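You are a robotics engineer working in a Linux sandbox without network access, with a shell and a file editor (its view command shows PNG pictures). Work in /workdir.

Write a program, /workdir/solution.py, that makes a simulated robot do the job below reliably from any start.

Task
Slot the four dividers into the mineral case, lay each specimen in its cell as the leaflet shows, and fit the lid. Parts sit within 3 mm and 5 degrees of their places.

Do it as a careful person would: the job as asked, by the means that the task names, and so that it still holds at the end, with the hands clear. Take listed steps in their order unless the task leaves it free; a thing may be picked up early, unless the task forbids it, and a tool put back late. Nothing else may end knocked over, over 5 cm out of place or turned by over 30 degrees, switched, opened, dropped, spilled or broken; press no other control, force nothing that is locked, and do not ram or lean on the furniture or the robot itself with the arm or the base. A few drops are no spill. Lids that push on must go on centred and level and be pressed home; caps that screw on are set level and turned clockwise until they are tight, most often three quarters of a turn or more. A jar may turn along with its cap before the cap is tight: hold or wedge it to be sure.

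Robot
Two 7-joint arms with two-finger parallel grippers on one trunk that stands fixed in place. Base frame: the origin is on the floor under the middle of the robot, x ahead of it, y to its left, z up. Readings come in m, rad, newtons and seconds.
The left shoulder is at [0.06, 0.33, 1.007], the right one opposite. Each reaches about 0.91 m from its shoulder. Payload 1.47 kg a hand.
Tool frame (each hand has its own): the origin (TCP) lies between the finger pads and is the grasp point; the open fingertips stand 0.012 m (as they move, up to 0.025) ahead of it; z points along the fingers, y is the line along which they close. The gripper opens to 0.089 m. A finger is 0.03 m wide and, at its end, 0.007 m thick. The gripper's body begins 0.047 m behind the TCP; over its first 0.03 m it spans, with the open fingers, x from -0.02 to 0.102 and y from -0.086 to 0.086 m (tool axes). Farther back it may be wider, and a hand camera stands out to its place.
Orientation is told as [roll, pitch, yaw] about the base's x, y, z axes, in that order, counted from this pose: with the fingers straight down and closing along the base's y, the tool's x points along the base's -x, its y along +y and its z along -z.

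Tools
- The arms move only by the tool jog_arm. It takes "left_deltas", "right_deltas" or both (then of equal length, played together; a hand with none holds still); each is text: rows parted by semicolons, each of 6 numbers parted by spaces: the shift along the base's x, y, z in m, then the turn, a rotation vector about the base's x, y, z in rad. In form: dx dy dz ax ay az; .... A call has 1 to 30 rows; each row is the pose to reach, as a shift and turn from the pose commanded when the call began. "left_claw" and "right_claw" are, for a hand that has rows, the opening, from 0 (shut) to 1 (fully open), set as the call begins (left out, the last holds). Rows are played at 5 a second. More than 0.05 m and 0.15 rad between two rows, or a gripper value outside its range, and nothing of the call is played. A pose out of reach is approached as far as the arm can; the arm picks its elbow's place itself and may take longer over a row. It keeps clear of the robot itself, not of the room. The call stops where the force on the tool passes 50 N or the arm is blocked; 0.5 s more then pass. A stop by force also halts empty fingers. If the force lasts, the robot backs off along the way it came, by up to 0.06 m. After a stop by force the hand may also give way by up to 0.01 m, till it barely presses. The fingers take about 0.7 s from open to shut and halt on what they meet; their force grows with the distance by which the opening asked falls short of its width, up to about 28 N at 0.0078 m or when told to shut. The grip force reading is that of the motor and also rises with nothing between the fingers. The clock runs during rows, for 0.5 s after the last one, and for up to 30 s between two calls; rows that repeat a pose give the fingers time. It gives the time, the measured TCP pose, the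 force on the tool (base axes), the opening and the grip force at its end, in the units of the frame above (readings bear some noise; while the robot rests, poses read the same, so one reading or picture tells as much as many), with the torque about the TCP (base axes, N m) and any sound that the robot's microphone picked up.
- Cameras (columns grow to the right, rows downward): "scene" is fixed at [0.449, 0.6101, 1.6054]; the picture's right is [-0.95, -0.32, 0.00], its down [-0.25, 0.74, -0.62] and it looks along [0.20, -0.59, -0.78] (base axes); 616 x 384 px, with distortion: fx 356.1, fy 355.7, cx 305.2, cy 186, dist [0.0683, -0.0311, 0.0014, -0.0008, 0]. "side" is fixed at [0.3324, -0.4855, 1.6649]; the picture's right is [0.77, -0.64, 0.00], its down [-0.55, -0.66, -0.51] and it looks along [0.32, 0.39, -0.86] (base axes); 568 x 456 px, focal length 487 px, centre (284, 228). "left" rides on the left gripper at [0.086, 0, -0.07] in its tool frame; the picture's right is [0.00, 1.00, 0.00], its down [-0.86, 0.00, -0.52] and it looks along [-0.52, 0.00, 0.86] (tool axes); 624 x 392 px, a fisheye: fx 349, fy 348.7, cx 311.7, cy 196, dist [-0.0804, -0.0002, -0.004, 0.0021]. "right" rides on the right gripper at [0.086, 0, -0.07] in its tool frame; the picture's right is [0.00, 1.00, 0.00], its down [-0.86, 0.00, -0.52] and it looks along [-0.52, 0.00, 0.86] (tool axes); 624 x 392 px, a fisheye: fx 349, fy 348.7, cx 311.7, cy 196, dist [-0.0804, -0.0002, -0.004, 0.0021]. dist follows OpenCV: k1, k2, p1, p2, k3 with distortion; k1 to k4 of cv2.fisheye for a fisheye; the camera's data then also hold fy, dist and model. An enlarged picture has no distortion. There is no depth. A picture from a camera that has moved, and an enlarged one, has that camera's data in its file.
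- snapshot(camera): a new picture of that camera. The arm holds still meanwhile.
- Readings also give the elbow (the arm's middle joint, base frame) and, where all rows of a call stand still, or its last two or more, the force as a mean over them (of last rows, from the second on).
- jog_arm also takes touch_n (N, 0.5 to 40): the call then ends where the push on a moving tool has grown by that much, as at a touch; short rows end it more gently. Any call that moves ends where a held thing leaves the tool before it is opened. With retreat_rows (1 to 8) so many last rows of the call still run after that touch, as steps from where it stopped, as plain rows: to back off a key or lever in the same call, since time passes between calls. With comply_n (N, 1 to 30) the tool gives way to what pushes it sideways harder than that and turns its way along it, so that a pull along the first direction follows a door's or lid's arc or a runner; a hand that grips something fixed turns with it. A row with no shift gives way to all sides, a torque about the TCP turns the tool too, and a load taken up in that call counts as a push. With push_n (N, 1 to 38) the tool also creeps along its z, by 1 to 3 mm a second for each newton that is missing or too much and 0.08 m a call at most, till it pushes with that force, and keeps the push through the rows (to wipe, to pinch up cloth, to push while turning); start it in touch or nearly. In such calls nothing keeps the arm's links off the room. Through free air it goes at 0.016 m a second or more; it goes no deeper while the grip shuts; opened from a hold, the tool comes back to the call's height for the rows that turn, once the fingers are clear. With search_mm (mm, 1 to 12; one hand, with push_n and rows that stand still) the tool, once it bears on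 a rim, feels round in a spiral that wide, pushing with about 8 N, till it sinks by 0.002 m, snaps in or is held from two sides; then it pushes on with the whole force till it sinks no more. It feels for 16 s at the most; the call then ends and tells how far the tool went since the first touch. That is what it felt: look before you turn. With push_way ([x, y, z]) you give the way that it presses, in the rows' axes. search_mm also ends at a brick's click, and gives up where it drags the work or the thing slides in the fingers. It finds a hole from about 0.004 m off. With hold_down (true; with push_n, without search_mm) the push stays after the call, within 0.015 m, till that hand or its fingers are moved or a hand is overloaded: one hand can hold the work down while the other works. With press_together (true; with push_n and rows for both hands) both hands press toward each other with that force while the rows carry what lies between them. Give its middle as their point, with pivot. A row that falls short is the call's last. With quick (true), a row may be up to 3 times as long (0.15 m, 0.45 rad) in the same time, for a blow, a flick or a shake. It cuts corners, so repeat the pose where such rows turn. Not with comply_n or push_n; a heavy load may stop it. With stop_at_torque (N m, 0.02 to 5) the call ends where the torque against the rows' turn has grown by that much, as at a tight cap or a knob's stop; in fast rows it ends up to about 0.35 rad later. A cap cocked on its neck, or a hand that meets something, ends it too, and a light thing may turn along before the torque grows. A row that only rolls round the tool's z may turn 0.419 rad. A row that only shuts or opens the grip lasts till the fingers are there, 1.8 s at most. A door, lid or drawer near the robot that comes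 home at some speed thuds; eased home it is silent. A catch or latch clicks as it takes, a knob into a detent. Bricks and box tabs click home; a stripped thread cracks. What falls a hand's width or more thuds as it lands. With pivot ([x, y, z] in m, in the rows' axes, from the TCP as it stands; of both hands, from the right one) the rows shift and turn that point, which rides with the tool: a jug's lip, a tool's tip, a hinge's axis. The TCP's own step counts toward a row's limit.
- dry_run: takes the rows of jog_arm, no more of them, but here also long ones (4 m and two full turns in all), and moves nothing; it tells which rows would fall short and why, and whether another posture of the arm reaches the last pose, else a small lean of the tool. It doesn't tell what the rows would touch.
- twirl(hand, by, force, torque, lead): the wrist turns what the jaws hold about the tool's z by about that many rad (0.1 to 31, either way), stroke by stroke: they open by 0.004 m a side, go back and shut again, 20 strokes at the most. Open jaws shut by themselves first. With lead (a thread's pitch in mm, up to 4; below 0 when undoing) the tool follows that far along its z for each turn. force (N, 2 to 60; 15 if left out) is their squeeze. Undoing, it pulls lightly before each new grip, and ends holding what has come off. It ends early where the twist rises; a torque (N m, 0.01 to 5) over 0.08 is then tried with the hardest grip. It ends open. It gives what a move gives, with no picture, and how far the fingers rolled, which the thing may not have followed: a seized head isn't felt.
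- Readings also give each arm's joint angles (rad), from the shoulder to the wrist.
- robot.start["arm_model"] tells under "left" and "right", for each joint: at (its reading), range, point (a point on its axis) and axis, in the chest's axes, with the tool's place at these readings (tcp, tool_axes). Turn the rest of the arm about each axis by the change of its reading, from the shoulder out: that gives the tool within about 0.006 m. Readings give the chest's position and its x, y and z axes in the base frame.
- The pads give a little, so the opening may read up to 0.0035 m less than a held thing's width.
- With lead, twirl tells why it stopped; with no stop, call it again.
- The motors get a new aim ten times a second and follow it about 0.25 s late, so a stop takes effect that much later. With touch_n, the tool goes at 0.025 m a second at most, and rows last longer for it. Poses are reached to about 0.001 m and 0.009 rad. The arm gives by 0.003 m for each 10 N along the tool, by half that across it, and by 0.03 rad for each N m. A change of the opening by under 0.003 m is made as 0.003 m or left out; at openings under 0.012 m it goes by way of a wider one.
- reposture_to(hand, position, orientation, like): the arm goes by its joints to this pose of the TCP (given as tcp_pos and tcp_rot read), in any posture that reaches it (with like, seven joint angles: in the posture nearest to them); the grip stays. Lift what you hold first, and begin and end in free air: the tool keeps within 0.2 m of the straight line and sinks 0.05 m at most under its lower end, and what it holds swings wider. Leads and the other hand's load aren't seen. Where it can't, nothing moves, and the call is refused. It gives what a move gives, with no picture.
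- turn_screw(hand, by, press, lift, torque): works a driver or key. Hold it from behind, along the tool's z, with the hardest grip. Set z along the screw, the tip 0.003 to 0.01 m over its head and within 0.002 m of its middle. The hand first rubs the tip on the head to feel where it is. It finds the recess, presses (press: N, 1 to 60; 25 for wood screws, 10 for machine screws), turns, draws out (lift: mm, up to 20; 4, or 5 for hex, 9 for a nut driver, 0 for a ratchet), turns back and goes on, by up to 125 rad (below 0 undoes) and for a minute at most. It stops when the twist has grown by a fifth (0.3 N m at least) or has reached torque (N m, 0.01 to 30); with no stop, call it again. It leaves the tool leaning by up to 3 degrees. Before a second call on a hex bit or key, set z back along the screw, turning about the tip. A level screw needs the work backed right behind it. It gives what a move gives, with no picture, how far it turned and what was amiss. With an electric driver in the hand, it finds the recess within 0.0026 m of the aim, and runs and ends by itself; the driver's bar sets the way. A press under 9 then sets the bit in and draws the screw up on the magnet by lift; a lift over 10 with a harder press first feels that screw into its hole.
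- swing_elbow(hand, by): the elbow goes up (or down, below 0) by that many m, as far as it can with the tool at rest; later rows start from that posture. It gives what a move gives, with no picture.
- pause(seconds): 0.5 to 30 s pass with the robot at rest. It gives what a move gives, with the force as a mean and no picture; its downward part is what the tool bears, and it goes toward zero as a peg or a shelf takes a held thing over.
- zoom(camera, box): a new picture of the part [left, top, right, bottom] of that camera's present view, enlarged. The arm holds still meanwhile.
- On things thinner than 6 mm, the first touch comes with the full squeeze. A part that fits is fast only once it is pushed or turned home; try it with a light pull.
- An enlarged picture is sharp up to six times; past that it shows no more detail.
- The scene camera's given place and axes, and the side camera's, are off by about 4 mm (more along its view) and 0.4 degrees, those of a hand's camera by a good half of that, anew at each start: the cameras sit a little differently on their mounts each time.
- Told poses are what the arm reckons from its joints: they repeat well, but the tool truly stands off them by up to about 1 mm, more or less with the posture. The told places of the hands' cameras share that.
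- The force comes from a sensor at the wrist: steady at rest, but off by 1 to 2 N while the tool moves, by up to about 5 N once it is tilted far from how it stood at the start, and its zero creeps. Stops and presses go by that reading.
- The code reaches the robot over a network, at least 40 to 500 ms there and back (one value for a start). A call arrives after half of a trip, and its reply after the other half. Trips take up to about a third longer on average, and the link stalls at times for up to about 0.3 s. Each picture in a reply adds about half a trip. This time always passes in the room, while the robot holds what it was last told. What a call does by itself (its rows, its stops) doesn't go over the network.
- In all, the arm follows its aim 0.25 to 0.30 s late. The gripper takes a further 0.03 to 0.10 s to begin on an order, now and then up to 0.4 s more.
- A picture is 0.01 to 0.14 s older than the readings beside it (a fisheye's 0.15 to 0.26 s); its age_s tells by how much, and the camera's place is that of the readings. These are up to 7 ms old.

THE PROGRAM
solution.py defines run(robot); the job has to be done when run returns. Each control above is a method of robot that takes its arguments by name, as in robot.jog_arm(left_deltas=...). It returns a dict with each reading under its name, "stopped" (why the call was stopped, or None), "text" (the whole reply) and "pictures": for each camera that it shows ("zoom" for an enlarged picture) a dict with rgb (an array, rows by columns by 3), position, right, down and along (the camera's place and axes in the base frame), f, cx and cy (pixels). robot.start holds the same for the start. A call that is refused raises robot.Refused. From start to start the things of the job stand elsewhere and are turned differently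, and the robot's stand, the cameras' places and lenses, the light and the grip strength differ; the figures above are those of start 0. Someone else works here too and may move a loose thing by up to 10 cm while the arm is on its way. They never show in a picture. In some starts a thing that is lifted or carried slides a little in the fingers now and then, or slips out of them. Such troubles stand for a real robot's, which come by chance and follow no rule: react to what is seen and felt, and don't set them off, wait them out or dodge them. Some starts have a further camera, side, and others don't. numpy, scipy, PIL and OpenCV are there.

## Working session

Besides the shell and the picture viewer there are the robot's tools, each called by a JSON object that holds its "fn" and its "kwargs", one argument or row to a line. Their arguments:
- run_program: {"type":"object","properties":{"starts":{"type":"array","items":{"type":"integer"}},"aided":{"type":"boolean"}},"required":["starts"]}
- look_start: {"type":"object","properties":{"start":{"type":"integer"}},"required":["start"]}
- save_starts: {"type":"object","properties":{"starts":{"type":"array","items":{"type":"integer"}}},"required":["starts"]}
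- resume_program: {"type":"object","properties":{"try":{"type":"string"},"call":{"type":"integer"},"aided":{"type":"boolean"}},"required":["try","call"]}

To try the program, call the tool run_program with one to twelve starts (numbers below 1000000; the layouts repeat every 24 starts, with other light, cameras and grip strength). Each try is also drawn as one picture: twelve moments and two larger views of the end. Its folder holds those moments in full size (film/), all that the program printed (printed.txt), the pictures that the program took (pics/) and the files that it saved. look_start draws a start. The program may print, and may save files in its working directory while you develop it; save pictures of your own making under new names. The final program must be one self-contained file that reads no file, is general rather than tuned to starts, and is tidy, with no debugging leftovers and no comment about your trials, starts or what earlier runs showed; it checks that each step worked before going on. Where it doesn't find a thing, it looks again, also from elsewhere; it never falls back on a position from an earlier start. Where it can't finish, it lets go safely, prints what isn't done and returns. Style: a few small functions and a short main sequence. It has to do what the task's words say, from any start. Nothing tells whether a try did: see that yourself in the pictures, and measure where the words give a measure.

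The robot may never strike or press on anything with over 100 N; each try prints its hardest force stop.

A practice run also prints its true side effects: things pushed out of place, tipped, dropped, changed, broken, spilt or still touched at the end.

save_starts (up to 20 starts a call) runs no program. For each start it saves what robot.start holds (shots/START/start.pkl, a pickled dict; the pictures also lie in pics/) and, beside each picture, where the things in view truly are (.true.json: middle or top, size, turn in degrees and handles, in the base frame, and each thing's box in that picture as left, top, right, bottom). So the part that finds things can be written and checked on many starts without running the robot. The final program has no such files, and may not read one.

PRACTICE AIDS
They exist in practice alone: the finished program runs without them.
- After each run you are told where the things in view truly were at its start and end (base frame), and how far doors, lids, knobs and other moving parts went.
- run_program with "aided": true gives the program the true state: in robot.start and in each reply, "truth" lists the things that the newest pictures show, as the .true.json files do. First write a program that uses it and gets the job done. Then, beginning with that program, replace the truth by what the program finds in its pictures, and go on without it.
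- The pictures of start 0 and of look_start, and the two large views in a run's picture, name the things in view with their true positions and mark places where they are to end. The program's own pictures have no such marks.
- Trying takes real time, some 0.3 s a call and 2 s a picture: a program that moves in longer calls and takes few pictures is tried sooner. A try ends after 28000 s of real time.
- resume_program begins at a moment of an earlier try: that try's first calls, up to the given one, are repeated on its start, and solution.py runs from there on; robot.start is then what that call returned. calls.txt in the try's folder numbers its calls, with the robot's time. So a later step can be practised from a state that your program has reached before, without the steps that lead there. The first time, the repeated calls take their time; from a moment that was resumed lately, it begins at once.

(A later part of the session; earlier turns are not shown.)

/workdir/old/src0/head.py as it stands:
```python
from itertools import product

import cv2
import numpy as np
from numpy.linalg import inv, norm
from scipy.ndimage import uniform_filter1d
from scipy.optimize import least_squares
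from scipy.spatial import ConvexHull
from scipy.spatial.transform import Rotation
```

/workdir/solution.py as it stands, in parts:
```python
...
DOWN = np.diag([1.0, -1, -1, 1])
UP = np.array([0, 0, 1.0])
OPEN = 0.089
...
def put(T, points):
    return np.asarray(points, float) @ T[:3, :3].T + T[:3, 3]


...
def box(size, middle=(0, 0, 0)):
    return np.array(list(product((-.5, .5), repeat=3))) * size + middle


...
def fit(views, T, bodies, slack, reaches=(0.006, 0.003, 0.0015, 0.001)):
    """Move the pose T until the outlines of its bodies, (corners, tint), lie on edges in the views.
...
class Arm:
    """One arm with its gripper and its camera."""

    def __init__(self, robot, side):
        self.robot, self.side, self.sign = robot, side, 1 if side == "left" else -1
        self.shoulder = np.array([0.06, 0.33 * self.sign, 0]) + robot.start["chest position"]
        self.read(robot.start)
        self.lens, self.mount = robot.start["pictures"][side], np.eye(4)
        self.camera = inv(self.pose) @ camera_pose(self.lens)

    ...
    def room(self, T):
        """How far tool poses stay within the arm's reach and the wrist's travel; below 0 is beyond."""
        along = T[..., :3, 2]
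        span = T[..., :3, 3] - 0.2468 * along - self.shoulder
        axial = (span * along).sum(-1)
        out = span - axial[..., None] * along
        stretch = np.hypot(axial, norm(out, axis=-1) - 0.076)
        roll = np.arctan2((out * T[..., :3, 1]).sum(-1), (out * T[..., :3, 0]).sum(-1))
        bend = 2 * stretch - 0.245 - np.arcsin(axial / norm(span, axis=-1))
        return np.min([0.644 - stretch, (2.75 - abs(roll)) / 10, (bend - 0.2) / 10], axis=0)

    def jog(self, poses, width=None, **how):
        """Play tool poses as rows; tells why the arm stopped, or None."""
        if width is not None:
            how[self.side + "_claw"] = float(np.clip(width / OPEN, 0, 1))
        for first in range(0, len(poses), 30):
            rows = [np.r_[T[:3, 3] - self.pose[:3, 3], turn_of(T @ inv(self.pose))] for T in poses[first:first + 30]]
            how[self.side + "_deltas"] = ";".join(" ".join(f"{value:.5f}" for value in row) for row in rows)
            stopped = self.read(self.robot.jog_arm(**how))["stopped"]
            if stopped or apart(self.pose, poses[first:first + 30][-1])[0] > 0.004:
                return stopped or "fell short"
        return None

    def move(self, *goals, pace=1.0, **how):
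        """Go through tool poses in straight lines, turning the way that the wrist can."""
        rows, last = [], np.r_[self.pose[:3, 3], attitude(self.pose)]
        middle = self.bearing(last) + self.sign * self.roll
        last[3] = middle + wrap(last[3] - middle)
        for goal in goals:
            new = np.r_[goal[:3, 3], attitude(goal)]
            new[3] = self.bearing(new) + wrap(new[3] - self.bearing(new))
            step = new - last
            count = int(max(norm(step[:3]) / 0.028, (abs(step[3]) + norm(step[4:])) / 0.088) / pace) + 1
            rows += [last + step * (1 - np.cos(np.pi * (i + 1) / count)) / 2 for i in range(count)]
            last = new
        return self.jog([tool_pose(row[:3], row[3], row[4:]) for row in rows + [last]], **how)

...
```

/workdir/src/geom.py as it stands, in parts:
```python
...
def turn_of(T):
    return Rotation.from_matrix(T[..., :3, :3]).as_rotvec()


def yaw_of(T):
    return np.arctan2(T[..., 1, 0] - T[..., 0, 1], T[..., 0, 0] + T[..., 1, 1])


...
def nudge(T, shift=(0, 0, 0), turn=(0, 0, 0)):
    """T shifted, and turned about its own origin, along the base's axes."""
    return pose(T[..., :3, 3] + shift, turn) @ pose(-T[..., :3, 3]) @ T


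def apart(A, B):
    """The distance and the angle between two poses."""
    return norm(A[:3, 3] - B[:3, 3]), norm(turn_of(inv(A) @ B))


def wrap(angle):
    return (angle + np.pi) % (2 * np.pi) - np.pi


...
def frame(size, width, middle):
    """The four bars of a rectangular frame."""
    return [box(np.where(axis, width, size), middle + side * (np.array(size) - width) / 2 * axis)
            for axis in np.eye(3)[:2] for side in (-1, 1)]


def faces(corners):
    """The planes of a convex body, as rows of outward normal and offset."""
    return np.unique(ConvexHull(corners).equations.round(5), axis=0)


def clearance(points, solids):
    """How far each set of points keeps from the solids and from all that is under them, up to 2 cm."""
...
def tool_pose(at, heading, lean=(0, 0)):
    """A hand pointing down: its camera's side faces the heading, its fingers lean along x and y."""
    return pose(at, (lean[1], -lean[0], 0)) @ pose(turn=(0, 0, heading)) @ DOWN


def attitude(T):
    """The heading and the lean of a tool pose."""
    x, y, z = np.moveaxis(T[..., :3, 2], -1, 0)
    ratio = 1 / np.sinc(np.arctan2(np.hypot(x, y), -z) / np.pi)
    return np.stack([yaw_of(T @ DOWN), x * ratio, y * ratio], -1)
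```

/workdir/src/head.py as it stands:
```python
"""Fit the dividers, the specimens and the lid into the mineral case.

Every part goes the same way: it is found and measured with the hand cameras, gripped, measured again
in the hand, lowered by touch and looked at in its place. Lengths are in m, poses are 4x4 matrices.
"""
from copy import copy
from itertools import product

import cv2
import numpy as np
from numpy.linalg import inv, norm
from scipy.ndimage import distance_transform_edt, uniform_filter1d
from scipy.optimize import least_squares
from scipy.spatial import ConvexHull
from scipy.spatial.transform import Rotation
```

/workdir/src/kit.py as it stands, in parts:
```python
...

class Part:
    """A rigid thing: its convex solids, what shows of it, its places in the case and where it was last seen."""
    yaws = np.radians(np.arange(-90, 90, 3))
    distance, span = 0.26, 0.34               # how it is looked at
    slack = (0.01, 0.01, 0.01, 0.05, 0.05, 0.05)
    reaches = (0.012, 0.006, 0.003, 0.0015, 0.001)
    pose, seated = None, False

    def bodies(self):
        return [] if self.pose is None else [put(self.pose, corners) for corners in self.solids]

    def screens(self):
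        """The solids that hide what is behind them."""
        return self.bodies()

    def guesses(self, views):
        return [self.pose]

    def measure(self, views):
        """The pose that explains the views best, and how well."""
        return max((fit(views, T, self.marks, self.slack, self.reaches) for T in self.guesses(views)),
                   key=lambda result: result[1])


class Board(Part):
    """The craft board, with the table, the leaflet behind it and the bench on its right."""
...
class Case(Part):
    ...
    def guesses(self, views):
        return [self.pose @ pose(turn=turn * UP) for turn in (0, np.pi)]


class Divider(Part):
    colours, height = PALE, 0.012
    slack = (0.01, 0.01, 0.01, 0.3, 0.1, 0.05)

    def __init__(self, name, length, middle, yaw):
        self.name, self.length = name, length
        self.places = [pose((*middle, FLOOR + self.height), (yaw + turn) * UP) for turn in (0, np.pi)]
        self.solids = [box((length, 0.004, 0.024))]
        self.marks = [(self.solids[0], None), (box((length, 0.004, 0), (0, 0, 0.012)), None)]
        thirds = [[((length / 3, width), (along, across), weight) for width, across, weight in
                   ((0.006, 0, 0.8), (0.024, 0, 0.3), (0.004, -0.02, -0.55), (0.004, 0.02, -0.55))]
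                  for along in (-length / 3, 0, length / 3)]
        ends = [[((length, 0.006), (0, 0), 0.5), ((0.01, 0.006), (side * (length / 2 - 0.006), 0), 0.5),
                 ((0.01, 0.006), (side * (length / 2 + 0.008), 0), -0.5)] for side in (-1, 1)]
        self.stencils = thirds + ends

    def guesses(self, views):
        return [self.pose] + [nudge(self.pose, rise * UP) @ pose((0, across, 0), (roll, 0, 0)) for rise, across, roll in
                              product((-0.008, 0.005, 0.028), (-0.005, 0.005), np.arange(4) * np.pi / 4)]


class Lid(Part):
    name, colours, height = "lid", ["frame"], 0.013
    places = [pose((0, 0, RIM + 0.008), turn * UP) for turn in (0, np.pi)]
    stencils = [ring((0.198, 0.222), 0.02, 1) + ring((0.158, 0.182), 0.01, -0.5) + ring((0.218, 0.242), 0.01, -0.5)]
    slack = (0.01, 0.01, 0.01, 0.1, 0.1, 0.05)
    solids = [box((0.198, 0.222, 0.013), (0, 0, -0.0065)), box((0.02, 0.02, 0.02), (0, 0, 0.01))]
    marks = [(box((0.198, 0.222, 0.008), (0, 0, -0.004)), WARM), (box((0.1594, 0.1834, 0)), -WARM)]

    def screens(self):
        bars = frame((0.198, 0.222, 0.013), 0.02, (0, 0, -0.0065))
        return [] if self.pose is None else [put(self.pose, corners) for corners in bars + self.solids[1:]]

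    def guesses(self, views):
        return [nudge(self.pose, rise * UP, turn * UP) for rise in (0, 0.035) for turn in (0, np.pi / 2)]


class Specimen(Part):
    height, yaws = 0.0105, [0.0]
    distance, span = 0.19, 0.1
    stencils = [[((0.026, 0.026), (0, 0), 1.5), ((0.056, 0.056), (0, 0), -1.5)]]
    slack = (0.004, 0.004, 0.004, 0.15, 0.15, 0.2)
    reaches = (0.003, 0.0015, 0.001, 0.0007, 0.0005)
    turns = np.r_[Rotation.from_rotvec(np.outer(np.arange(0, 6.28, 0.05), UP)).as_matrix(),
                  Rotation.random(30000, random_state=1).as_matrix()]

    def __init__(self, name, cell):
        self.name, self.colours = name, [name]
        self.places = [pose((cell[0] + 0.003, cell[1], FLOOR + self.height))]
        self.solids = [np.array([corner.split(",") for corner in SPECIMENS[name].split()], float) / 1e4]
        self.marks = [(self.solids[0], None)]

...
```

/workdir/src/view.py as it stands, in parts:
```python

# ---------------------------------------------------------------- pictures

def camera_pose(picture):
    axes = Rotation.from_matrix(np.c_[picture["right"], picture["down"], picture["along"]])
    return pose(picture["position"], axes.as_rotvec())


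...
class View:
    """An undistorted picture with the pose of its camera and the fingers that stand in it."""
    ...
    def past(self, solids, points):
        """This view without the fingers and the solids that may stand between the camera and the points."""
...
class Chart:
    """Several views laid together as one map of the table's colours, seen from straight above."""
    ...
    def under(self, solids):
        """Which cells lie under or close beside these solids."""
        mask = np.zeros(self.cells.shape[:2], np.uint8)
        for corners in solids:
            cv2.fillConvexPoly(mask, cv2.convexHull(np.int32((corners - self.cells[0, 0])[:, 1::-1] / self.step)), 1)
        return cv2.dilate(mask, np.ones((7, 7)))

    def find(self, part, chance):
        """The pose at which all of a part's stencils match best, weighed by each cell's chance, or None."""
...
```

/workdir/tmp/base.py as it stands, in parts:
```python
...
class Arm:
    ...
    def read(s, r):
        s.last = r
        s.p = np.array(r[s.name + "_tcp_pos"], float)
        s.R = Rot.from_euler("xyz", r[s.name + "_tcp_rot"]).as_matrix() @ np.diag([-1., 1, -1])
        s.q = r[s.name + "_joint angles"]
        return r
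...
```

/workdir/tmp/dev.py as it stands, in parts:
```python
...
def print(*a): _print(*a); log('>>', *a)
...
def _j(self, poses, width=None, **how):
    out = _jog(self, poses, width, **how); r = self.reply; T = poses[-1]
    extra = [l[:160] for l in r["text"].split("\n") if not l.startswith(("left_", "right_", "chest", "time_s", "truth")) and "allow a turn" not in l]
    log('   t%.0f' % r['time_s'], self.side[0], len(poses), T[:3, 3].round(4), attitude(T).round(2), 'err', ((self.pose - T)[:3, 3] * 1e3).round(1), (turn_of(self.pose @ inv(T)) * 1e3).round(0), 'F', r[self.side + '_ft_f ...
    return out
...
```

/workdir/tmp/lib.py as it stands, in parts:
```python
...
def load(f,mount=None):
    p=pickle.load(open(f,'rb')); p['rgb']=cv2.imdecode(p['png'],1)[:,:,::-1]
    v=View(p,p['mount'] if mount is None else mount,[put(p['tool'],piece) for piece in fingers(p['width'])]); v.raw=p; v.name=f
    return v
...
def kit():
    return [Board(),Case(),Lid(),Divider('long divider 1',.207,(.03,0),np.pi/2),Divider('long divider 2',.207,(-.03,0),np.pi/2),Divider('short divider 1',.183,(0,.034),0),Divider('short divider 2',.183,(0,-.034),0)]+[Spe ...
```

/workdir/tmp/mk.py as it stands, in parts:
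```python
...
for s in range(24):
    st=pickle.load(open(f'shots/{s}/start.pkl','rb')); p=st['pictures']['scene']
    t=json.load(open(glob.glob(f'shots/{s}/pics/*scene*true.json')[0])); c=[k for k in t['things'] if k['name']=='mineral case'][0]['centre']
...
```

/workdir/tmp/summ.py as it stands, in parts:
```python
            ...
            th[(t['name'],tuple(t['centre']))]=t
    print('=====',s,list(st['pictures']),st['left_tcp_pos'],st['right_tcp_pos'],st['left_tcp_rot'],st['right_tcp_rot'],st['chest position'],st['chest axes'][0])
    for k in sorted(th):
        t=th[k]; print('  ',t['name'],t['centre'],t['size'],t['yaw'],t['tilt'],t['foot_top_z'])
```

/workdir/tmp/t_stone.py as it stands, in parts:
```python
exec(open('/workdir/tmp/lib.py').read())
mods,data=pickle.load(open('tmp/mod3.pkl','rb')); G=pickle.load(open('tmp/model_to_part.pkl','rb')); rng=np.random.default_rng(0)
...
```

```bash
cd /workdir; cat > src/arm.py <<'E'


# ---------------------------------------------------------------- arms

def tip(width):
    """How far the fingertips stand ahead of the TCP at this opening."""
    return 0.025 - 2.5 * (width - 0.018) ** 2


def fingers(width, step=np.inf):
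    """The convex pieces of both fingers in the tool's frame, at one opening or at each of several."""
    width = np.asarray(width)[..., None]
    return [box(size, step=step) + np.stack([0 * width, side * (width / 2 + out), tip(width) - back], -1)
            for side in (-1, 1) for size, out, back in (((0.030, 0.007, 0.037), 0.0035, 0.0185),
                                                        ((0.015, 0.0055, 0.030), 0.00975, 0.022),
                                                        ((0.024, 0.022, 0.040), 0.010, 0.055))]


def hand(T, widths):
    """Points all over the fingers, the gripper's body and the wrist, for a stack of tool poses."""
    body = np.r_[box((0.122, 0.172, 0.06), (0.041, 0, -0.077), 0.045), box((0.11, 0.11, 0.2), (0, 0, -0.2), 0.07)]
    pieces = fingers(widths + np.zeros(len(T)), (0.005, 0.012, 0.008))
    return np.concatenate([put(T, np.concatenate(pieces, 1)), put(T, body)], 1)


def raised(T, height):
    return nudge(T, max(0, height - T[2, 3]) * UP)


class Arm:
    """One arm with its gripper and its camera."""

    def __init__(self, robot, side):
        self.robot, self.side, self.sign = robot, side, 1 if side == "left" else -1
        self.shoulder = np.array([0.06, 0.33 * self.sign, 0]) + robot.start["chest position"]
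        self.read(robot.start)
        self.lens, self.mount, self.parked = robot.start["pictures"][side], np.eye(4), False
        self.camera = inv(self.pose) @ camera_pose(self.lens)

    def read(self, reply):
        self.pose = pose(reply[self.side + "_tcp_pos"])
        self.pose[:3, :3] = Rotation.from_euler("xyz", reply[self.side + "_tcp_rot"]).as_matrix() * [-1, 1, -1]
        self.width, self.roll = reply[self.side + "_width"], reply[self.side + "_joint angles"][6]
        return reply

    def bearing(self, point):
        return np.arctan2(point[..., 1] - self.shoulder[1], point[..., 0] - self.shoulder[0])

    def room(self, T):
        """How far tool poses stay within the arm's reach and the wrist's travel; below 0 is beyond."""
        along = T[..., :3, 2]
        span = T[..., :3, 3] - 0.2468 * along - self.shoulder
        axial = (span * along).sum(-1)
        out = span - axial[..., None] * along
        stretch = np.hypot(axial, norm(out, axis=-1) - 0.076)
        roll = np.arctan2((out * T[..., :3, 1]).sum(-1), (out * T[..., :3, 0]).sum(-1))
        bend = 2 * stretch - 0.245 - np.arcsin(axial / norm(span, axis=-1))
        return np.min([0.644 - stretch, (2.75 - abs(roll)) / 10, (bend - 0.2) / 10], axis=0)

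    def jog(self, poses, width=None, **how):
        """Play tool poses as rows; tells whether the arm got to the last one."""
        self.parked = False
        if width is not None:
            how[self.side + "_claw"] = float(np.clip(width / OPEN, 0, 1))
        for first in range(0, len(poses), 30):
            part = poses[first:first + 30]
            rows = [np.r_[T[:3, 3] - self.pose[:3, 3], turn_of(T @ inv(self.pose))] for T in part]
            how[self.side + "_deltas"] = ";".join(" ".join(f"{value:.5f}" for value in row) for row in rows)
            stopped = self.read(self.robot.jog_arm(**how))["stopped"]
            distance, angle = apart(self.pose, part[-1])
            if stopped or distance > 0.005 or angle > 0.02:
                return False
        return True

    def move(self, *goals, pace=1.0, **how):
        """Go through tool poses in straight lines, turning the way that the wrist can."""
        rows, last = [], np.r_[self.pose[:3, 3], attitude(self.pose)]
        middle = self.bearing(last) + self.sign * self.roll
        last[3] = middle + wrap(last[3] - middle)
        for goal in goals:
            new = np.r_[goal[:3, 3], attitude(goal)]
            new[3] = self.bearing(new) + wrap(new[3] - self.bearing(new))
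            step = new - last
            count = int(max(norm(step[:3]) / 0.028, (abs(step[3]) + norm(step[4:])) / 0.08) / pace) + 1
            rows += [last + step * (1 - np.cos(np.pi * (i + 1) / count)) / 2 for i in range(count)]
            last = new
        return self.jog([tool_pose(row[:3], row[3], row[4:]) for row in rows + [last]], **how)

    def travel(self, goal, **how):
        """Go to a pose with empty fingers, over all that stands on the table."""
        return any(self.move(raised(self.pose, 0.84), raised(goal, 0.84), goal, **how) for _ in range(2))

    def lower(self, goal, force, step=0.00125):
        """Go straight down to a pose until the hand feels this force; tells how far above it it ended."""
        height = self.pose[2, 3] - goal[2, 3]
        heights = np.linspace(height, 0, int(abs(height) / step) + 2)
        self.jog(nudge(goal, np.outer(heights, UP)), touch_n=force)
        return self.pose[2, 3] - goal[2, 3]

    def open_to(self, width):
        self.jog([self.pose] * 2, width)

    def park(self):
        if not self.parked:
            self.travel(tool_pose((0.3, 0.62 * self.sign, 1.06), 0.9 * self.sign))
        self.parked = True

    def zoom(self, frame):
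        return self.robot.zoom(camera=self.side, box=frame)["pictures"]["zoom"]

    def look(self, point=None, span=None):
        """An enlarged view of what lies within this span about a point, or else the camera's whole view."""
        size = np.array(self.lens["rgb"].shape[1::-1])
        middle = half = size / 2
        if span:
            seen = put(inv(self.pose @ self.camera), point)
            half = np.clip(np.arctan(span / 2 / norm(seen)) * self.lens["f"], 52, 190)
            middle = np.clip(seen[:2] / norm(seen) * 1.03 * self.lens["f"] + middle, half, size - half)
        picture = self.zoom([int(v) for v in np.r_[middle - half, middle + half]])
        self.pose = camera_pose(picture) @ inv(self.camera)
        return View(picture, self.mount, [put(self.pose, piece) for piece in fingers(self.width)])

    def vantage(self, point, distance, roll, lean, solids=()):
        """A pose within reach and clear of the solids from which the camera looks at a point.

        roll and lean, the attitude wished for, count from the arm's bearing.
        """
        for back, more in product((0, 0.05, 0.1, 0.2), sorted(np.arange(-0.4, 0.8, 0.04), key=abs)):
            T = pose(turn=self.bearing(point) * UP) @ tool_pose((0, 0, 0), roll, (lean + more, 0))
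            T = nudge(T, point - put(T @ self.camera, (distance + back) * UP))
            if self.room(T) > 0.008 and clearance(hand(T[None], OPEN), solids)[0] > 0.019:
                return T
        return raised(self.pose, 1.0)
E
python3 - <<'E'
s=open('/workdir/src/kit.py').read()
s=s.replace('''        return max((fit(views, T, self.marks, self.slack, self.reaches) for T in self.guesses(views)),
                   key=lambda result: result[1])
''','''        fits = [fit(views, T, self.marks, self.slack, self.reaches) for T in self.guesses(views)]
        best = max(fits, key=lambda result: result[1])
        return max([best, fit(views, best[0], self.marks, self.slack, self.reaches[1:])], key=lambda result: result[1])

    def refine(self, view, slack):
        """The pose within this slack of the last one that explains a view, and how well."""
        return fit([view], self.pose, self.marks, slack, self.reaches[1:])
''')
s=s.replace('''class Part:''','''Grips = namedtuple("Grips", "take hold width cost")  # tool poses on a part: as it is taken and once it is held


def draw(low, high):
    return RANDOM.uniform(low, high, 6000)


def pinch(heading, pitch, tips, width):
    """Tool poses, turned and pitched about the closing line, with the middle of the fingertips at these points."""
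    return pose(tips, np.outer(heading, UP)) @ pose(turn=np.outer(-pitch, (0, 1, 0))) @ DOWN @ pose(-tip(width) * UP)


class Part:''')
s=s.replace('''    pose, seated = None, False
''','''    proof = 0.55                              # the share of its outline that has to be seen
    pose = None
''')
s=s.replace('''    colours, height = PALE, 0.012
    slack = (0.01, 0.01, 0.01, 0.3, 0.1, 0.05)
''','''    colours, height = PALE, 0.012
    slack = (0.01, 0.01, 0.01, 0.3, 0.1, 0.05)
    slide = (0.004, 0.0005, 0.003, 0.003, 0.05, 0.005)  # how it may shift in the fingers
    hover, lead, press = 0.045, 0.022, 6.0   # height of the last look, depth of its guides, force to seat it
''')
s=s.replace('''np.arange(4) * np.pi / 4)]
''','''np.arange(4) * np.pi / 4)]

    def grips(self, start):
        """Pinches on its faces. A leaning hand tips the divider, which its holder allows by 0.12 rad."""
        pitch, lean, along = draw(-0.25, 0.6), draw(-0.4, 0.4) * (draw(0, 1) > 0.5), draw(-0.012, 0.012)
        height = draw(-0.009, 0.004) + 0.015 * abs(np.sin(pitch))
        holds = pinch(np.pi * (draw(0, 1) > 0.5), pitch, np.c_[along, 0 * along, height], 0.004)
        middle = height / 2 + 0.006
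        pivot = np.outer(middle - (middle + 0.012) * 0.12 / np.maximum(abs(lean), 0.12), UP)
        takes = pose(pivot, np.outer(lean, (1, 0, 0))) @ pose(-pivot) @ holds
        costs = 12 * abs(lean) + 30 * abs(along) + 100 * abs(height + 0.006 - 0.02 * abs(lean)) + abs(pitch - 0.25)
        return Grips(takes, holds, 0.004 + 0 * pitch, costs + 1e3 * (height > 0.006))

    def holders(self):
        """The blocks on the board between which it stands at first."""
        return [put(self.pose, box((0.024, 0.022, 0.008), (side * (self.length / 2 - 0.028), 0, -0.008)))
                for side in (-1, 1)]
''')
s=s.replace('''    slack = (0.01, 0.01, 0.01, 0.1, 0.1, 0.05)
''','''    slack = (0.01, 0.01, 0.01, 0.1, 0.1, 0.05)
    slide = (0.003, 0.003, 0.003, 0.05, 0.05, 0.05)
    hover, lead, press = 0.045, 0.003, 15.0
''')
s=s.replace('''for turn in (0, np.pi / 2)]
''','''for turn in (0, np.pi / 2)]

    def grips(self, start):
        """Pinches on its knob."""
        heading, pitch = draw(-np.pi, np.pi), draw(-0.2, 0.6)
        ahead = 0.007 * np.tan(pitch)
        tips = np.c_[ahead * np.cos(heading), ahead * np.sin(heading), 0.002 + 0.015 * abs(np.sin(pitch))]
        holds = pinch(heading, pitch, tips, 0.02)
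        return Grips(holds, holds, 0.02 + 0 * pitch, abs(pitch))
''')
s=s.replace('''    reaches = (0.003, 0.0015, 0.001, 0.0007, 0.0005)
''','''    reaches, proof = (0.003, 0.002, 0.001, 0.0007, 0.0005), 0.66
    slide = (0.003, 0.003, 0.003, 0.15, 0.15, 0.15)
    hover, lead, press = 0.045, 0.0, 0.0
''')
s+='''
    def grips(self, start):
        """Grips from all sides, best where the corners that the pads meet lie opposite each other."""
        turns = pose(turn=turn_of(inv(start))) @ pinch(draw(-np.pi, np.pi), draw(-0.6, 1.05) * draw(0.3, 1.1), (0, 0, 0), 0)
        turns = turns @ pose(turn=np.outer(draw(-0.4, 0.4) * draw(0, 1), (1, 0, 0)))
        corners = self.solids[0] @ turns[:, :3, :3]
        across = corners[..., 1]
        weights = [np.exp(side * across / 0.0005)[..., None] for side in (-1, 1)]
        near, far = [(weight * corners).sum(1) / weight.sum(1) for weight in weights]
        width, aside, beyond = np.ptp(across, axis=1), draw(-0.009, 0.009), draw(0.002, 0.012)
        turns[:, :3, 3] = 0
        holds = turns @ pose(np.c_[(near + far)[:, 0] / 2 + aside, across.max(1) - width / 2,
                                   np.maximum(near, far)[:, 2] + beyond - tip(width)])
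        costs = norm((far - near)[:, ::2], axis=1) / 0.006 + 40 * abs(aside) + 150 * np.maximum(0.005 - beyond, 0)
        return Grips(holds, holds, width, costs)
'''
open('/workdir/src/kit.py','w').write(s)
s=open('/workdir/src/head.py').read().replace('from copy','from collections import namedtuple\nfrom copy'); open('/workdir/src/head.py','w').write(s)
E
cat > src/job.py <<'E'


# ---------------------------------------------------------------- the job

Move = namedtuple("Move", "cost arm goal take hold width opening")


class Job:
    """The robot's two arms and what they know of the things on the table."""

    def __init__(self, robot):
        self.arms = [Arm(robot, "left"), Arm(robot, "right")]
        self.board, self.case, self.lid = Board(), Case(), Lid()
        self.dividers = [Divider("far long divider", 0.207, (0.03, 0), np.pi / 2),
                         Divider("near long divider", 0.207, (-0.03, 0), np.pi / 2),
                         Divider("left short divider", 0.183, (0, 0.034), 0),
                         Divider("right short divider", 0.183, (0, -0.034), 0)]
        self.specimens = [Specimen(name, cell) for name, cell in zip(SPECIMENS, Case.cells)]
        self.things = [self.case, self.lid, *self.dividers, *self.specimens]
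        self.holders, self.sweeps, self.seated = [], 0, []

    def use(self, arm):
        """Get the other arm out of this one's way."""
        self.arms[arm is self.arms[0]].park()
        return arm

    def solids(self, but=None):
        return [body for thing in [self.board, *self.things] if thing is not but for body in thing.bodies()] + self.holders

    def upon(self, part, view):
        """A view without what hides a part."""
        screens = [body for thing in self.things if thing is not part for body in thing.screens()]
        return view.past(screens, np.vstack(part.bodies()))

    # finding things

    def sweep(self):
        """Look down on the whole table, from other places each time."""
        views, shift = [], (0, 0.06, -0.06)[self.sweeps % 3]
        self.sweeps += 1
        for arm in sorted(self.arms, key=lambda arm: arm.parked):
            for y in 0.46, 0.26, 0.07:
                point = np.array([0.645 + shift, (y + shift / 2) * arm.sign, BOARD])
                self.use(arm).travel(arm.vantage(point, 0.36, 8 * shift - arm.bearing(point), 0.42), width=OPEN)
                views.append(arm.look(point, 1.0))
        return views

    def spot(self, part, chart, wrong=()):
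        """Give a part the pose at which the chart shows it best."""
        chance = chart.under([put(self.board.pose, self.board.area)]) * (1.0 - chart.under(wrong))
        for thing in self.things:
            if thing is not part:
                chance *= 1 - chart.under(thing.bodies()) * (1 if isinstance(thing, Divider) and isinstance(part, Divider) else 0.6)
        part.pose = chart.find(part, chance)

    def survey(self):
        """Find roughly where everything lies that is not yet in the case."""
        views = self.sweep()
        chart, loose = Chart(views), [thing for thing in self.things if thing not in self.seated]
        if self.board.pose is None:
            self.board.pose = chart.find(self.board, 1)
            self.board.pose, _ = self.board.measure([self.upon(self.board, view) for view in views])
        for thing in loose:
            thing.pose = None
        for thing in loose:
            self.spot(thing, chart)

    def views(self, part, rolls=(-1.2, 0, 1.2)):
        """Look at a part from several sides; the case is measured along with what lies in it."""
        point, inside = part.pose[:3, 3], part is not self.case and apart(part.pose, self.case.pose)[0] < 0.12
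        arm = min(self.arms, key=lambda arm: norm(point - arm.shoulder) + 0.15 * inside * arm.parked)
        views = []
        for roll in sorted(rolls, reverse=bool(arm.sign * arm.roll > 0)):
            self.use(arm).travel(arm.vantage(point, part.distance, roll, 0.1 if roll else 0.3, self.solids()), width=OPEN)
            views.append(arm.look(point, part.span))
        if inside:
            self.follow_case(arm.look(self.case.pose[:3, 3], 1.0))
        return views

    def measure(self, part):
        """Measure a part near where it was last seen; tells whether it is there."""
        views = self.views(part)
        T, support = part.measure([self.upon(part, view) for view in views])
        if support > part.proof:
            self.settle(part, T)
        return support > part.proof

    def settle(self, part, T):
        """Note a new pose of a part; what is seated goes along with the case."""
        if part is self.case:
            for other in self.seated:
                if other is not part:
                    other.pose = T @ inv(part.pose) @ other.pose
            T = pose([*T[:2, 3], BOARD], yaw_of(T) * UP)
        part.pose = T

    def follow_case(self, view):
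        """Bring the case's pose up to date from a view; tells whether it is still about there."""
        T, support = self.case.refine(self.upon(self.case, view), (0.003, 0.003, 0.0003, 0.001, 0.001, 0.01))
        if support > 0.5:
            self.settle(self.case, T)
        return support > 0.5

    def locate(self, part):
        """Measure a part, and search the table for it if it is not where it was."""
        if part.pose is not None and self.measure(part):
            return True
        for _ in range(3):
            chart, wrong = Chart(self.sweep()), []
            for _ in range(2):
                self.spot(part, chart, wrong)
                if part.pose is None:
                    break
                if self.measure(part):
                    return True
                wrong += part.bodies()
        return False

    def calibrate(self, arm):
        """Find how the camera truly sits on the hand, from views of the case that have to agree."""
        sights, case, point = [], self.case, self.case.pose[:3, 3]
        for roll, lean in (1.3, 0.1), (0, 0.55), (0, 0), (-1.3, 0.1), (-2.4, 0.1):
            self.use(arm).travel(arm.vantage(point, 0.25, roll * arm.sign, lean, self.solids()), width=OPEN)
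            view = arm.look(point, 0.32)
            T, support = case.measure([self.upon(case, view)])
            if support > 0.7:
                sights.append((view.camera, inv(view.camera) @ T))
        if len(sights) < 4:
            return False
        corners, start = box((0.15, 0.15, 0)), pose([*point[:2], BOARD], yaw_of(T) * UP)

        def misses(x):
            level = put(start @ pose([*x[6:8], 0], x[8] * UP), corners)
            seen = [put(camera @ pose(x[:3], x[3:6]) @ sight, corners) - level for camera, sight in sights]
            return np.r_[np.ravel(seen), 0.2 * x[:6]]
        x = least_squares(misses, np.zeros(9)).x
        arm.mount, case.pose = arm.mount @ pose(x[:3], x[3:6]), start @ pose([*x[6:8], 0], x[8] * UP)
        return misses(x).std() < 0.001

    def prepare(self):
        """Get to know the table and both cameras; tells whether the case was found."""
        self.survey()
        self.holders = [block for divider in self.dividers if divider.pose is not None for block in divider.holders()]
        self.seated.append(self.case)
        arms = sorted(self.arms, key=lambda arm: arm.parked)
        return all(any(self.case.pose is not None and self.calibrate(arm) or not self.locate(self.case) and False
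                       for _ in range(3)) for arm in arms)

    # choosing how to move a part

    def plan(self, part, start, goals):
        """The best way for one of the arms to bring a part from a pose to one of the goals, or None."""
        grips, solids, moves = part.grips(start), self.solids(part), []
        for arm, goal in product(self.arms, goals):
            ends = start @ grips.take, goal @ grips.hold
            room = np.min([arm.room(nudge(T, rise * UP)) for T in ends for rise in (0, 0.06)], axis=0)
            costs = grips.cost + 60 * np.maximum(0.015 - room, 0) + 0.2 * arm.parked
            costs += sum(2 * (1 + T[:, 2, 2]) + 20 * T[:, 2, 1] ** 2 * isinstance(part, Specimen) for T in ends)
            best = np.argsort(np.where(room > 0.001, costs, np.inf))[:min(900, (room > 0.001).sum())]
            gaps = clearance(hand(ends[1][best], grips.width[best] + part.release), solids)
            costs[best] += 800 * np.maximum(0.002 - gaps, 0)
            best = best[gaps > -0.0005]
            best = best[np.argsort(costs[best])[:100]]
            for extra, worry in (0.024, 0), (0.012, 0.3), (0.005, 1):
                gaps = clearance(hand(ends[0][best], grips.width[best] + extra), solids)
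                moves += [Move(costs[i] + worry + 500 * max(0.003 - gap, 0), arm, goal, grips.take[i], grips.hold[i],
                               grips.width[i], grips.width[i] + extra) for i, gap in zip(best, gaps) if gap > 0]
        return min(moves, key=lambda move: move.cost, default=None)

    def rests(self, part, turn):
        """Free places on the board for a part that is turned so, the handiest first."""
        corners = put(turn, np.vstack(part.solids))
        spots = put(self.board.pose, box((0.26, 0.7, 0), step=0.02))
        spots = spots[np.argsort(norm(spots - (0.5, 0, 0), axis=1))]
        low, high = np.vstack(part.solids).min(0), np.vstack(part.solids).max(0)
        area = put(turn, box(high - low + part.elbowroom, (high + low) / 2, 0.015)) * (1, 1, 0) + 0.004 * UP
        free = clearance(spots[:, None] + area, self.solids(part)[2:]) > 0.008
        return [nudge(turn, spot - corners[:, 2].min() * UP) for spot in spots[free][:40:8]]

    def route(self, part):
        """The next move for a part: to its place, or else to a rest from where that is easier."""
        goals = [self.case.pose @ place for place in part.places]
        move = self.plan(part, part.pose, goals)
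        if move:
            return move, True
        tipping = np.cross(part.pose[:3, 2], UP)
        tilt = np.arctan2(norm(tipping), part.pose[2, 2])
        for righting, share in product((1.4, 0.9) if tilt > 0.9 else (tilt,), (1, 0.5, 0)):
            turn = pose(turn=tipping / (norm(tipping) + 1e-9) * min(tilt, righting)) @ pose(turn=turn_of(part.pose))
            turn = nudge(turn, turn=share * min((wrap(yaw_of(goal) - yaw_of(turn)) for goal in goals), key=abs) * UP)
            for rest in self.rests(part, turn):
                move = self.plan(part, part.pose, [rest])
                if move and (tilt > righting or self.plan(part, rest, goals)):
                    return move, False
        return None, False

    # moving a part

    def take(self, part, move):
        """Grip a part and lift it; tells whether it is in the hand."""
        arm = self.use(move.arm)
        if not arm.travel(nudge(part.pose @ move.take, 0.05 * UP), width=move.opening):
            return False
        view = self.upon(part, arm.look(part.pose[:3, 3], part.span))
        T, support = part.refine(view, (0.002, 0.002, 0.0005, 0.005, 0.005, 0.02))
        if support < 0.5:
            return False
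        part.pose = T
        if arm.lower(T @ move.take, 3.0, 0.003) > 0.003 and arm.lower(T @ move.take, 3.0) > 0.003:
            arm.move(nudge(arm.pose, 0.05 * UP))
            self.survey()
            return False
        arm.open_to(0)
        if -0.003 < arm.width - move.width < 0.005:
            arm.move(nudge(arm.pose, 0.05 * UP), pace=0.5)
            return True
        self.let_go(arm, move.opening)
        return False

    def let_go(self, arm, width):
        arm.open_to(width)
        arm.move(nudge(arm.pose, 0.05 * UP), pace=0.7)

    def sight(self, part, arm, held):
        """Measure how a part lies in the fingers, and where the case is; gives the part's pose in the tool's frame."""
        wide = arm.look() if part.span > 0.2 else arm.look(self.case.pose[:3, 3], 1.0)
        part.pose = arm.pose @ held
        view = self.upon(part, wide if part.span > 0.2 else arm.look(part.pose[:3, 3], 0.07))
        T, support = part.refine(view, part.slide)
        if support < 0.8 and isinstance(part, Specimen):
            T, support = max([(T, support), part.measure([view])], key=lambda result: result[1])
        if support > 0.5:
            part.pose = T
        return inv(arm.pose) @ part.pose, self.follow_case(wide)

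    def deliver(self, part, move, seating):
        """Carry the part that is in the hand to the move's goal, lower it by touch and let it go."""
        arm, held, place = move.arm, inv(move.hold), inv(self.case.pose) @ move.goal
        for attempt in range(8):
            goal = self.case.pose @ place if seating else move.goal
            over = nudge(goal @ inv(held), (part.hover + (0 if seating else 0.01)) * UP)
            arm.move(raised(arm.pose, over[2, 3]), over, pace=0.7)
            part.pose = arm.pose @ held
            if arm.width < move.width / 2:
                return
            held, seen = self.sight(part, arm, held)
            end = (self.case.pose @ place if seating else move.goal) @ inv(held)
            arm.move(nudge(end, (part.hover - 0.011 if seating else 0.02) * UP))
            left = arm.lower(nudge(end, -0.003 * UP), 2.0) - 0.003
            if seating and left < part.lead and part.press:
                left = arm.lower(nudge(end, -0.008 * UP), part.press, 0.001) - 0.008
            if left < 0.0025 or not seating or arm.width < move.width / 2:
                break
        part.pose = arm.pose @ held
        self.let_go(arm, move.width + part.release)

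    def in_place(self, part, share=1.0):
        """Whether a part is where it belongs, within this share of the tolerance."""
        for place in part.places:
            goal, corners = self.case.pose @ place, part.solids[0]
            distance, angle = apart(part.pose, goal)
            if max(distance / 0.003, angle / np.radians(5), norm(put(part.pose, corners) - put(goal, corners), axis=1).max() / 0.004) < share:
                return True
        return False

    def install(self, part):
        """Bring a part to its place and see that it is there."""
        if part in self.seated:
            self.seated.remove(part)
        for attempt in range(10):
            if not self.locate(part):
                return False
            if self.in_place(part, 0.7 if attempt < 5 else 1.0):
                self.seated.append(part)
                return True
            move, seating = self.route(part)
            if move is None:
                return False
            if self.take(part, move):
                self.deliver(part, move, seating)
        return False


def run(robot):
    job = Job(robot)
    job.prepare()
    for part in job.dividers + job.specimens + [job.lid]:
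        if not job.install(part):
            print("Not done:", part.name)
    for arm in job.arms:
        arm.park()
E
python3 - <<'E'
s=open('/workdir/src/kit.py').read()
s=s.replace("hover, lead, press = 0.045, 0.022, 6.0 ","release, elbowroom = 0.012, 0.01\n    hover, lead, press = 0.045, 0.022, 6.0 ").replace("hover, lead, press = 0.045, 0.003, 15.0","release, elbowroom = 0.012, 0.0\n    hover, lead, press = 0.045, 0.003, 15.0").replace("hover, lead, press = 0.045, 0.0, 0.0","release, elbowroom = 0.004, 0.04\n    hover, lead, press = 0.045, 0.0, 0.0")
open('/workdir/src/kit.py','w').write(s)
E
cat > tmp/t_plan.py <<'E'
exec(open('/workdir/tmp/lib.py').read()); exec(open('/workdir/src/job.py').read())
import json
class R: pass
for s in map(int,sys.argv[1:]):
    r=R(); r.start=pickle.load(open(f'shots/{s}/start.pkl','rb')); job=Job(r); tr={}
    for f in glob.glob(f'shots/{s}/pics/*true.json'):
        for t in json.load(open(f))['things']: tr[t['name'],tuple(t['centre'])]=t
    tr=list(tr.values()); P=lambda t,y=90,z=None: pose([*t['centre'][:2],t['centre'][2] if z is None else z],np.radians(t['yaw']+y)*UP)
    get=lambda k:[t for t in tr if k in t['name']]
    job.case.pose=P(get('mineral')[0],z=.748); job.board.pose=nudge(job.case.pose,(.01,0,0)); job.lid.pose=P(get('lid')[0],z=.761)
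    for d,t in zip(job.dividers,get('long')+get('short')): d.pose=P(t,0)
    job.holders=[b for d in job.dividers for b in d.holders()]
    for p in job.specimens:
        t=get(p.name)[0]; p.pose=P(t)@pose(turn=(np.radians(t['tilt']),0,0)); p.pose[2,3]+=t['foot_top_z'][0]-p.bodies()[0][:,2].min()
    for p in job.dividers+job.specimens+[job.lid]:
        t0=time.time()
        for k in range(4):
            m,seating=job.route(p)
            if m is None: print(s,p.name,'NONE'); break
            a,b=p.pose@m.take,m.goal@m.hold; sol=job.solids(p)
            print(s,'%-9s'%p.name[:9],m.arm.side[0],'seat' if seating else 'REST %s'%m.goal[:2,3].round(2),'c%.1f'%m.cost,attitude(a).round(2),attitude(b).round(2),'w%.0f+%.0f'%(m.width*1e3,(m.opening-m.width)*1e3),'gap %.1f %.1f'%(clearance(hand(a[None],m.opening),sol)[0]*1e3,clearance(hand(b[None],m.width+p.release),sol)[0]*1e3),'room %.0f %.0f'%(m.arm.room(a)*1e3,m.arm.room(b)*1e3),'tipz %.0f'%((put(b,tip(m.width)*UP)[2]-.7565)*1e3),'%.0fs'%(time.time()-t0))
            p.pose=m.goal
            if seating: break
        p.pose=job.case.pose@p.places[0]
E
python3 tmp/t_plan.py 0 > tmp/o.txt & python3 tmp/t_plan.py 16; wait; cat tmp/o.txt
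```

```text
Traceback (most recent call last):
  File "/workdir/tmp/t_plan.py", line 18, in <module>
    m,seating=job.route(p)
              ~~~~~~~~~^^^
  File "<string>", line 183, in route
  File "<string>", line 153, in plan
  File "<string>", line 104, in grips
TypeError: draw() missing 1 required positional argument: 'bodies'
Traceback (most recent call last):
  File "/workdir/tmp/t_plan.py", line 18, in <module>
    m,seating=job.route(p)
              ~~~~~~~~~^^^
  File "<string>", line 183, in route
  File "<string>", line 153, in plan
  File "<string>", line 104, in grips
TypeError: draw() missing 1 required positional argument: 'bodies'
```

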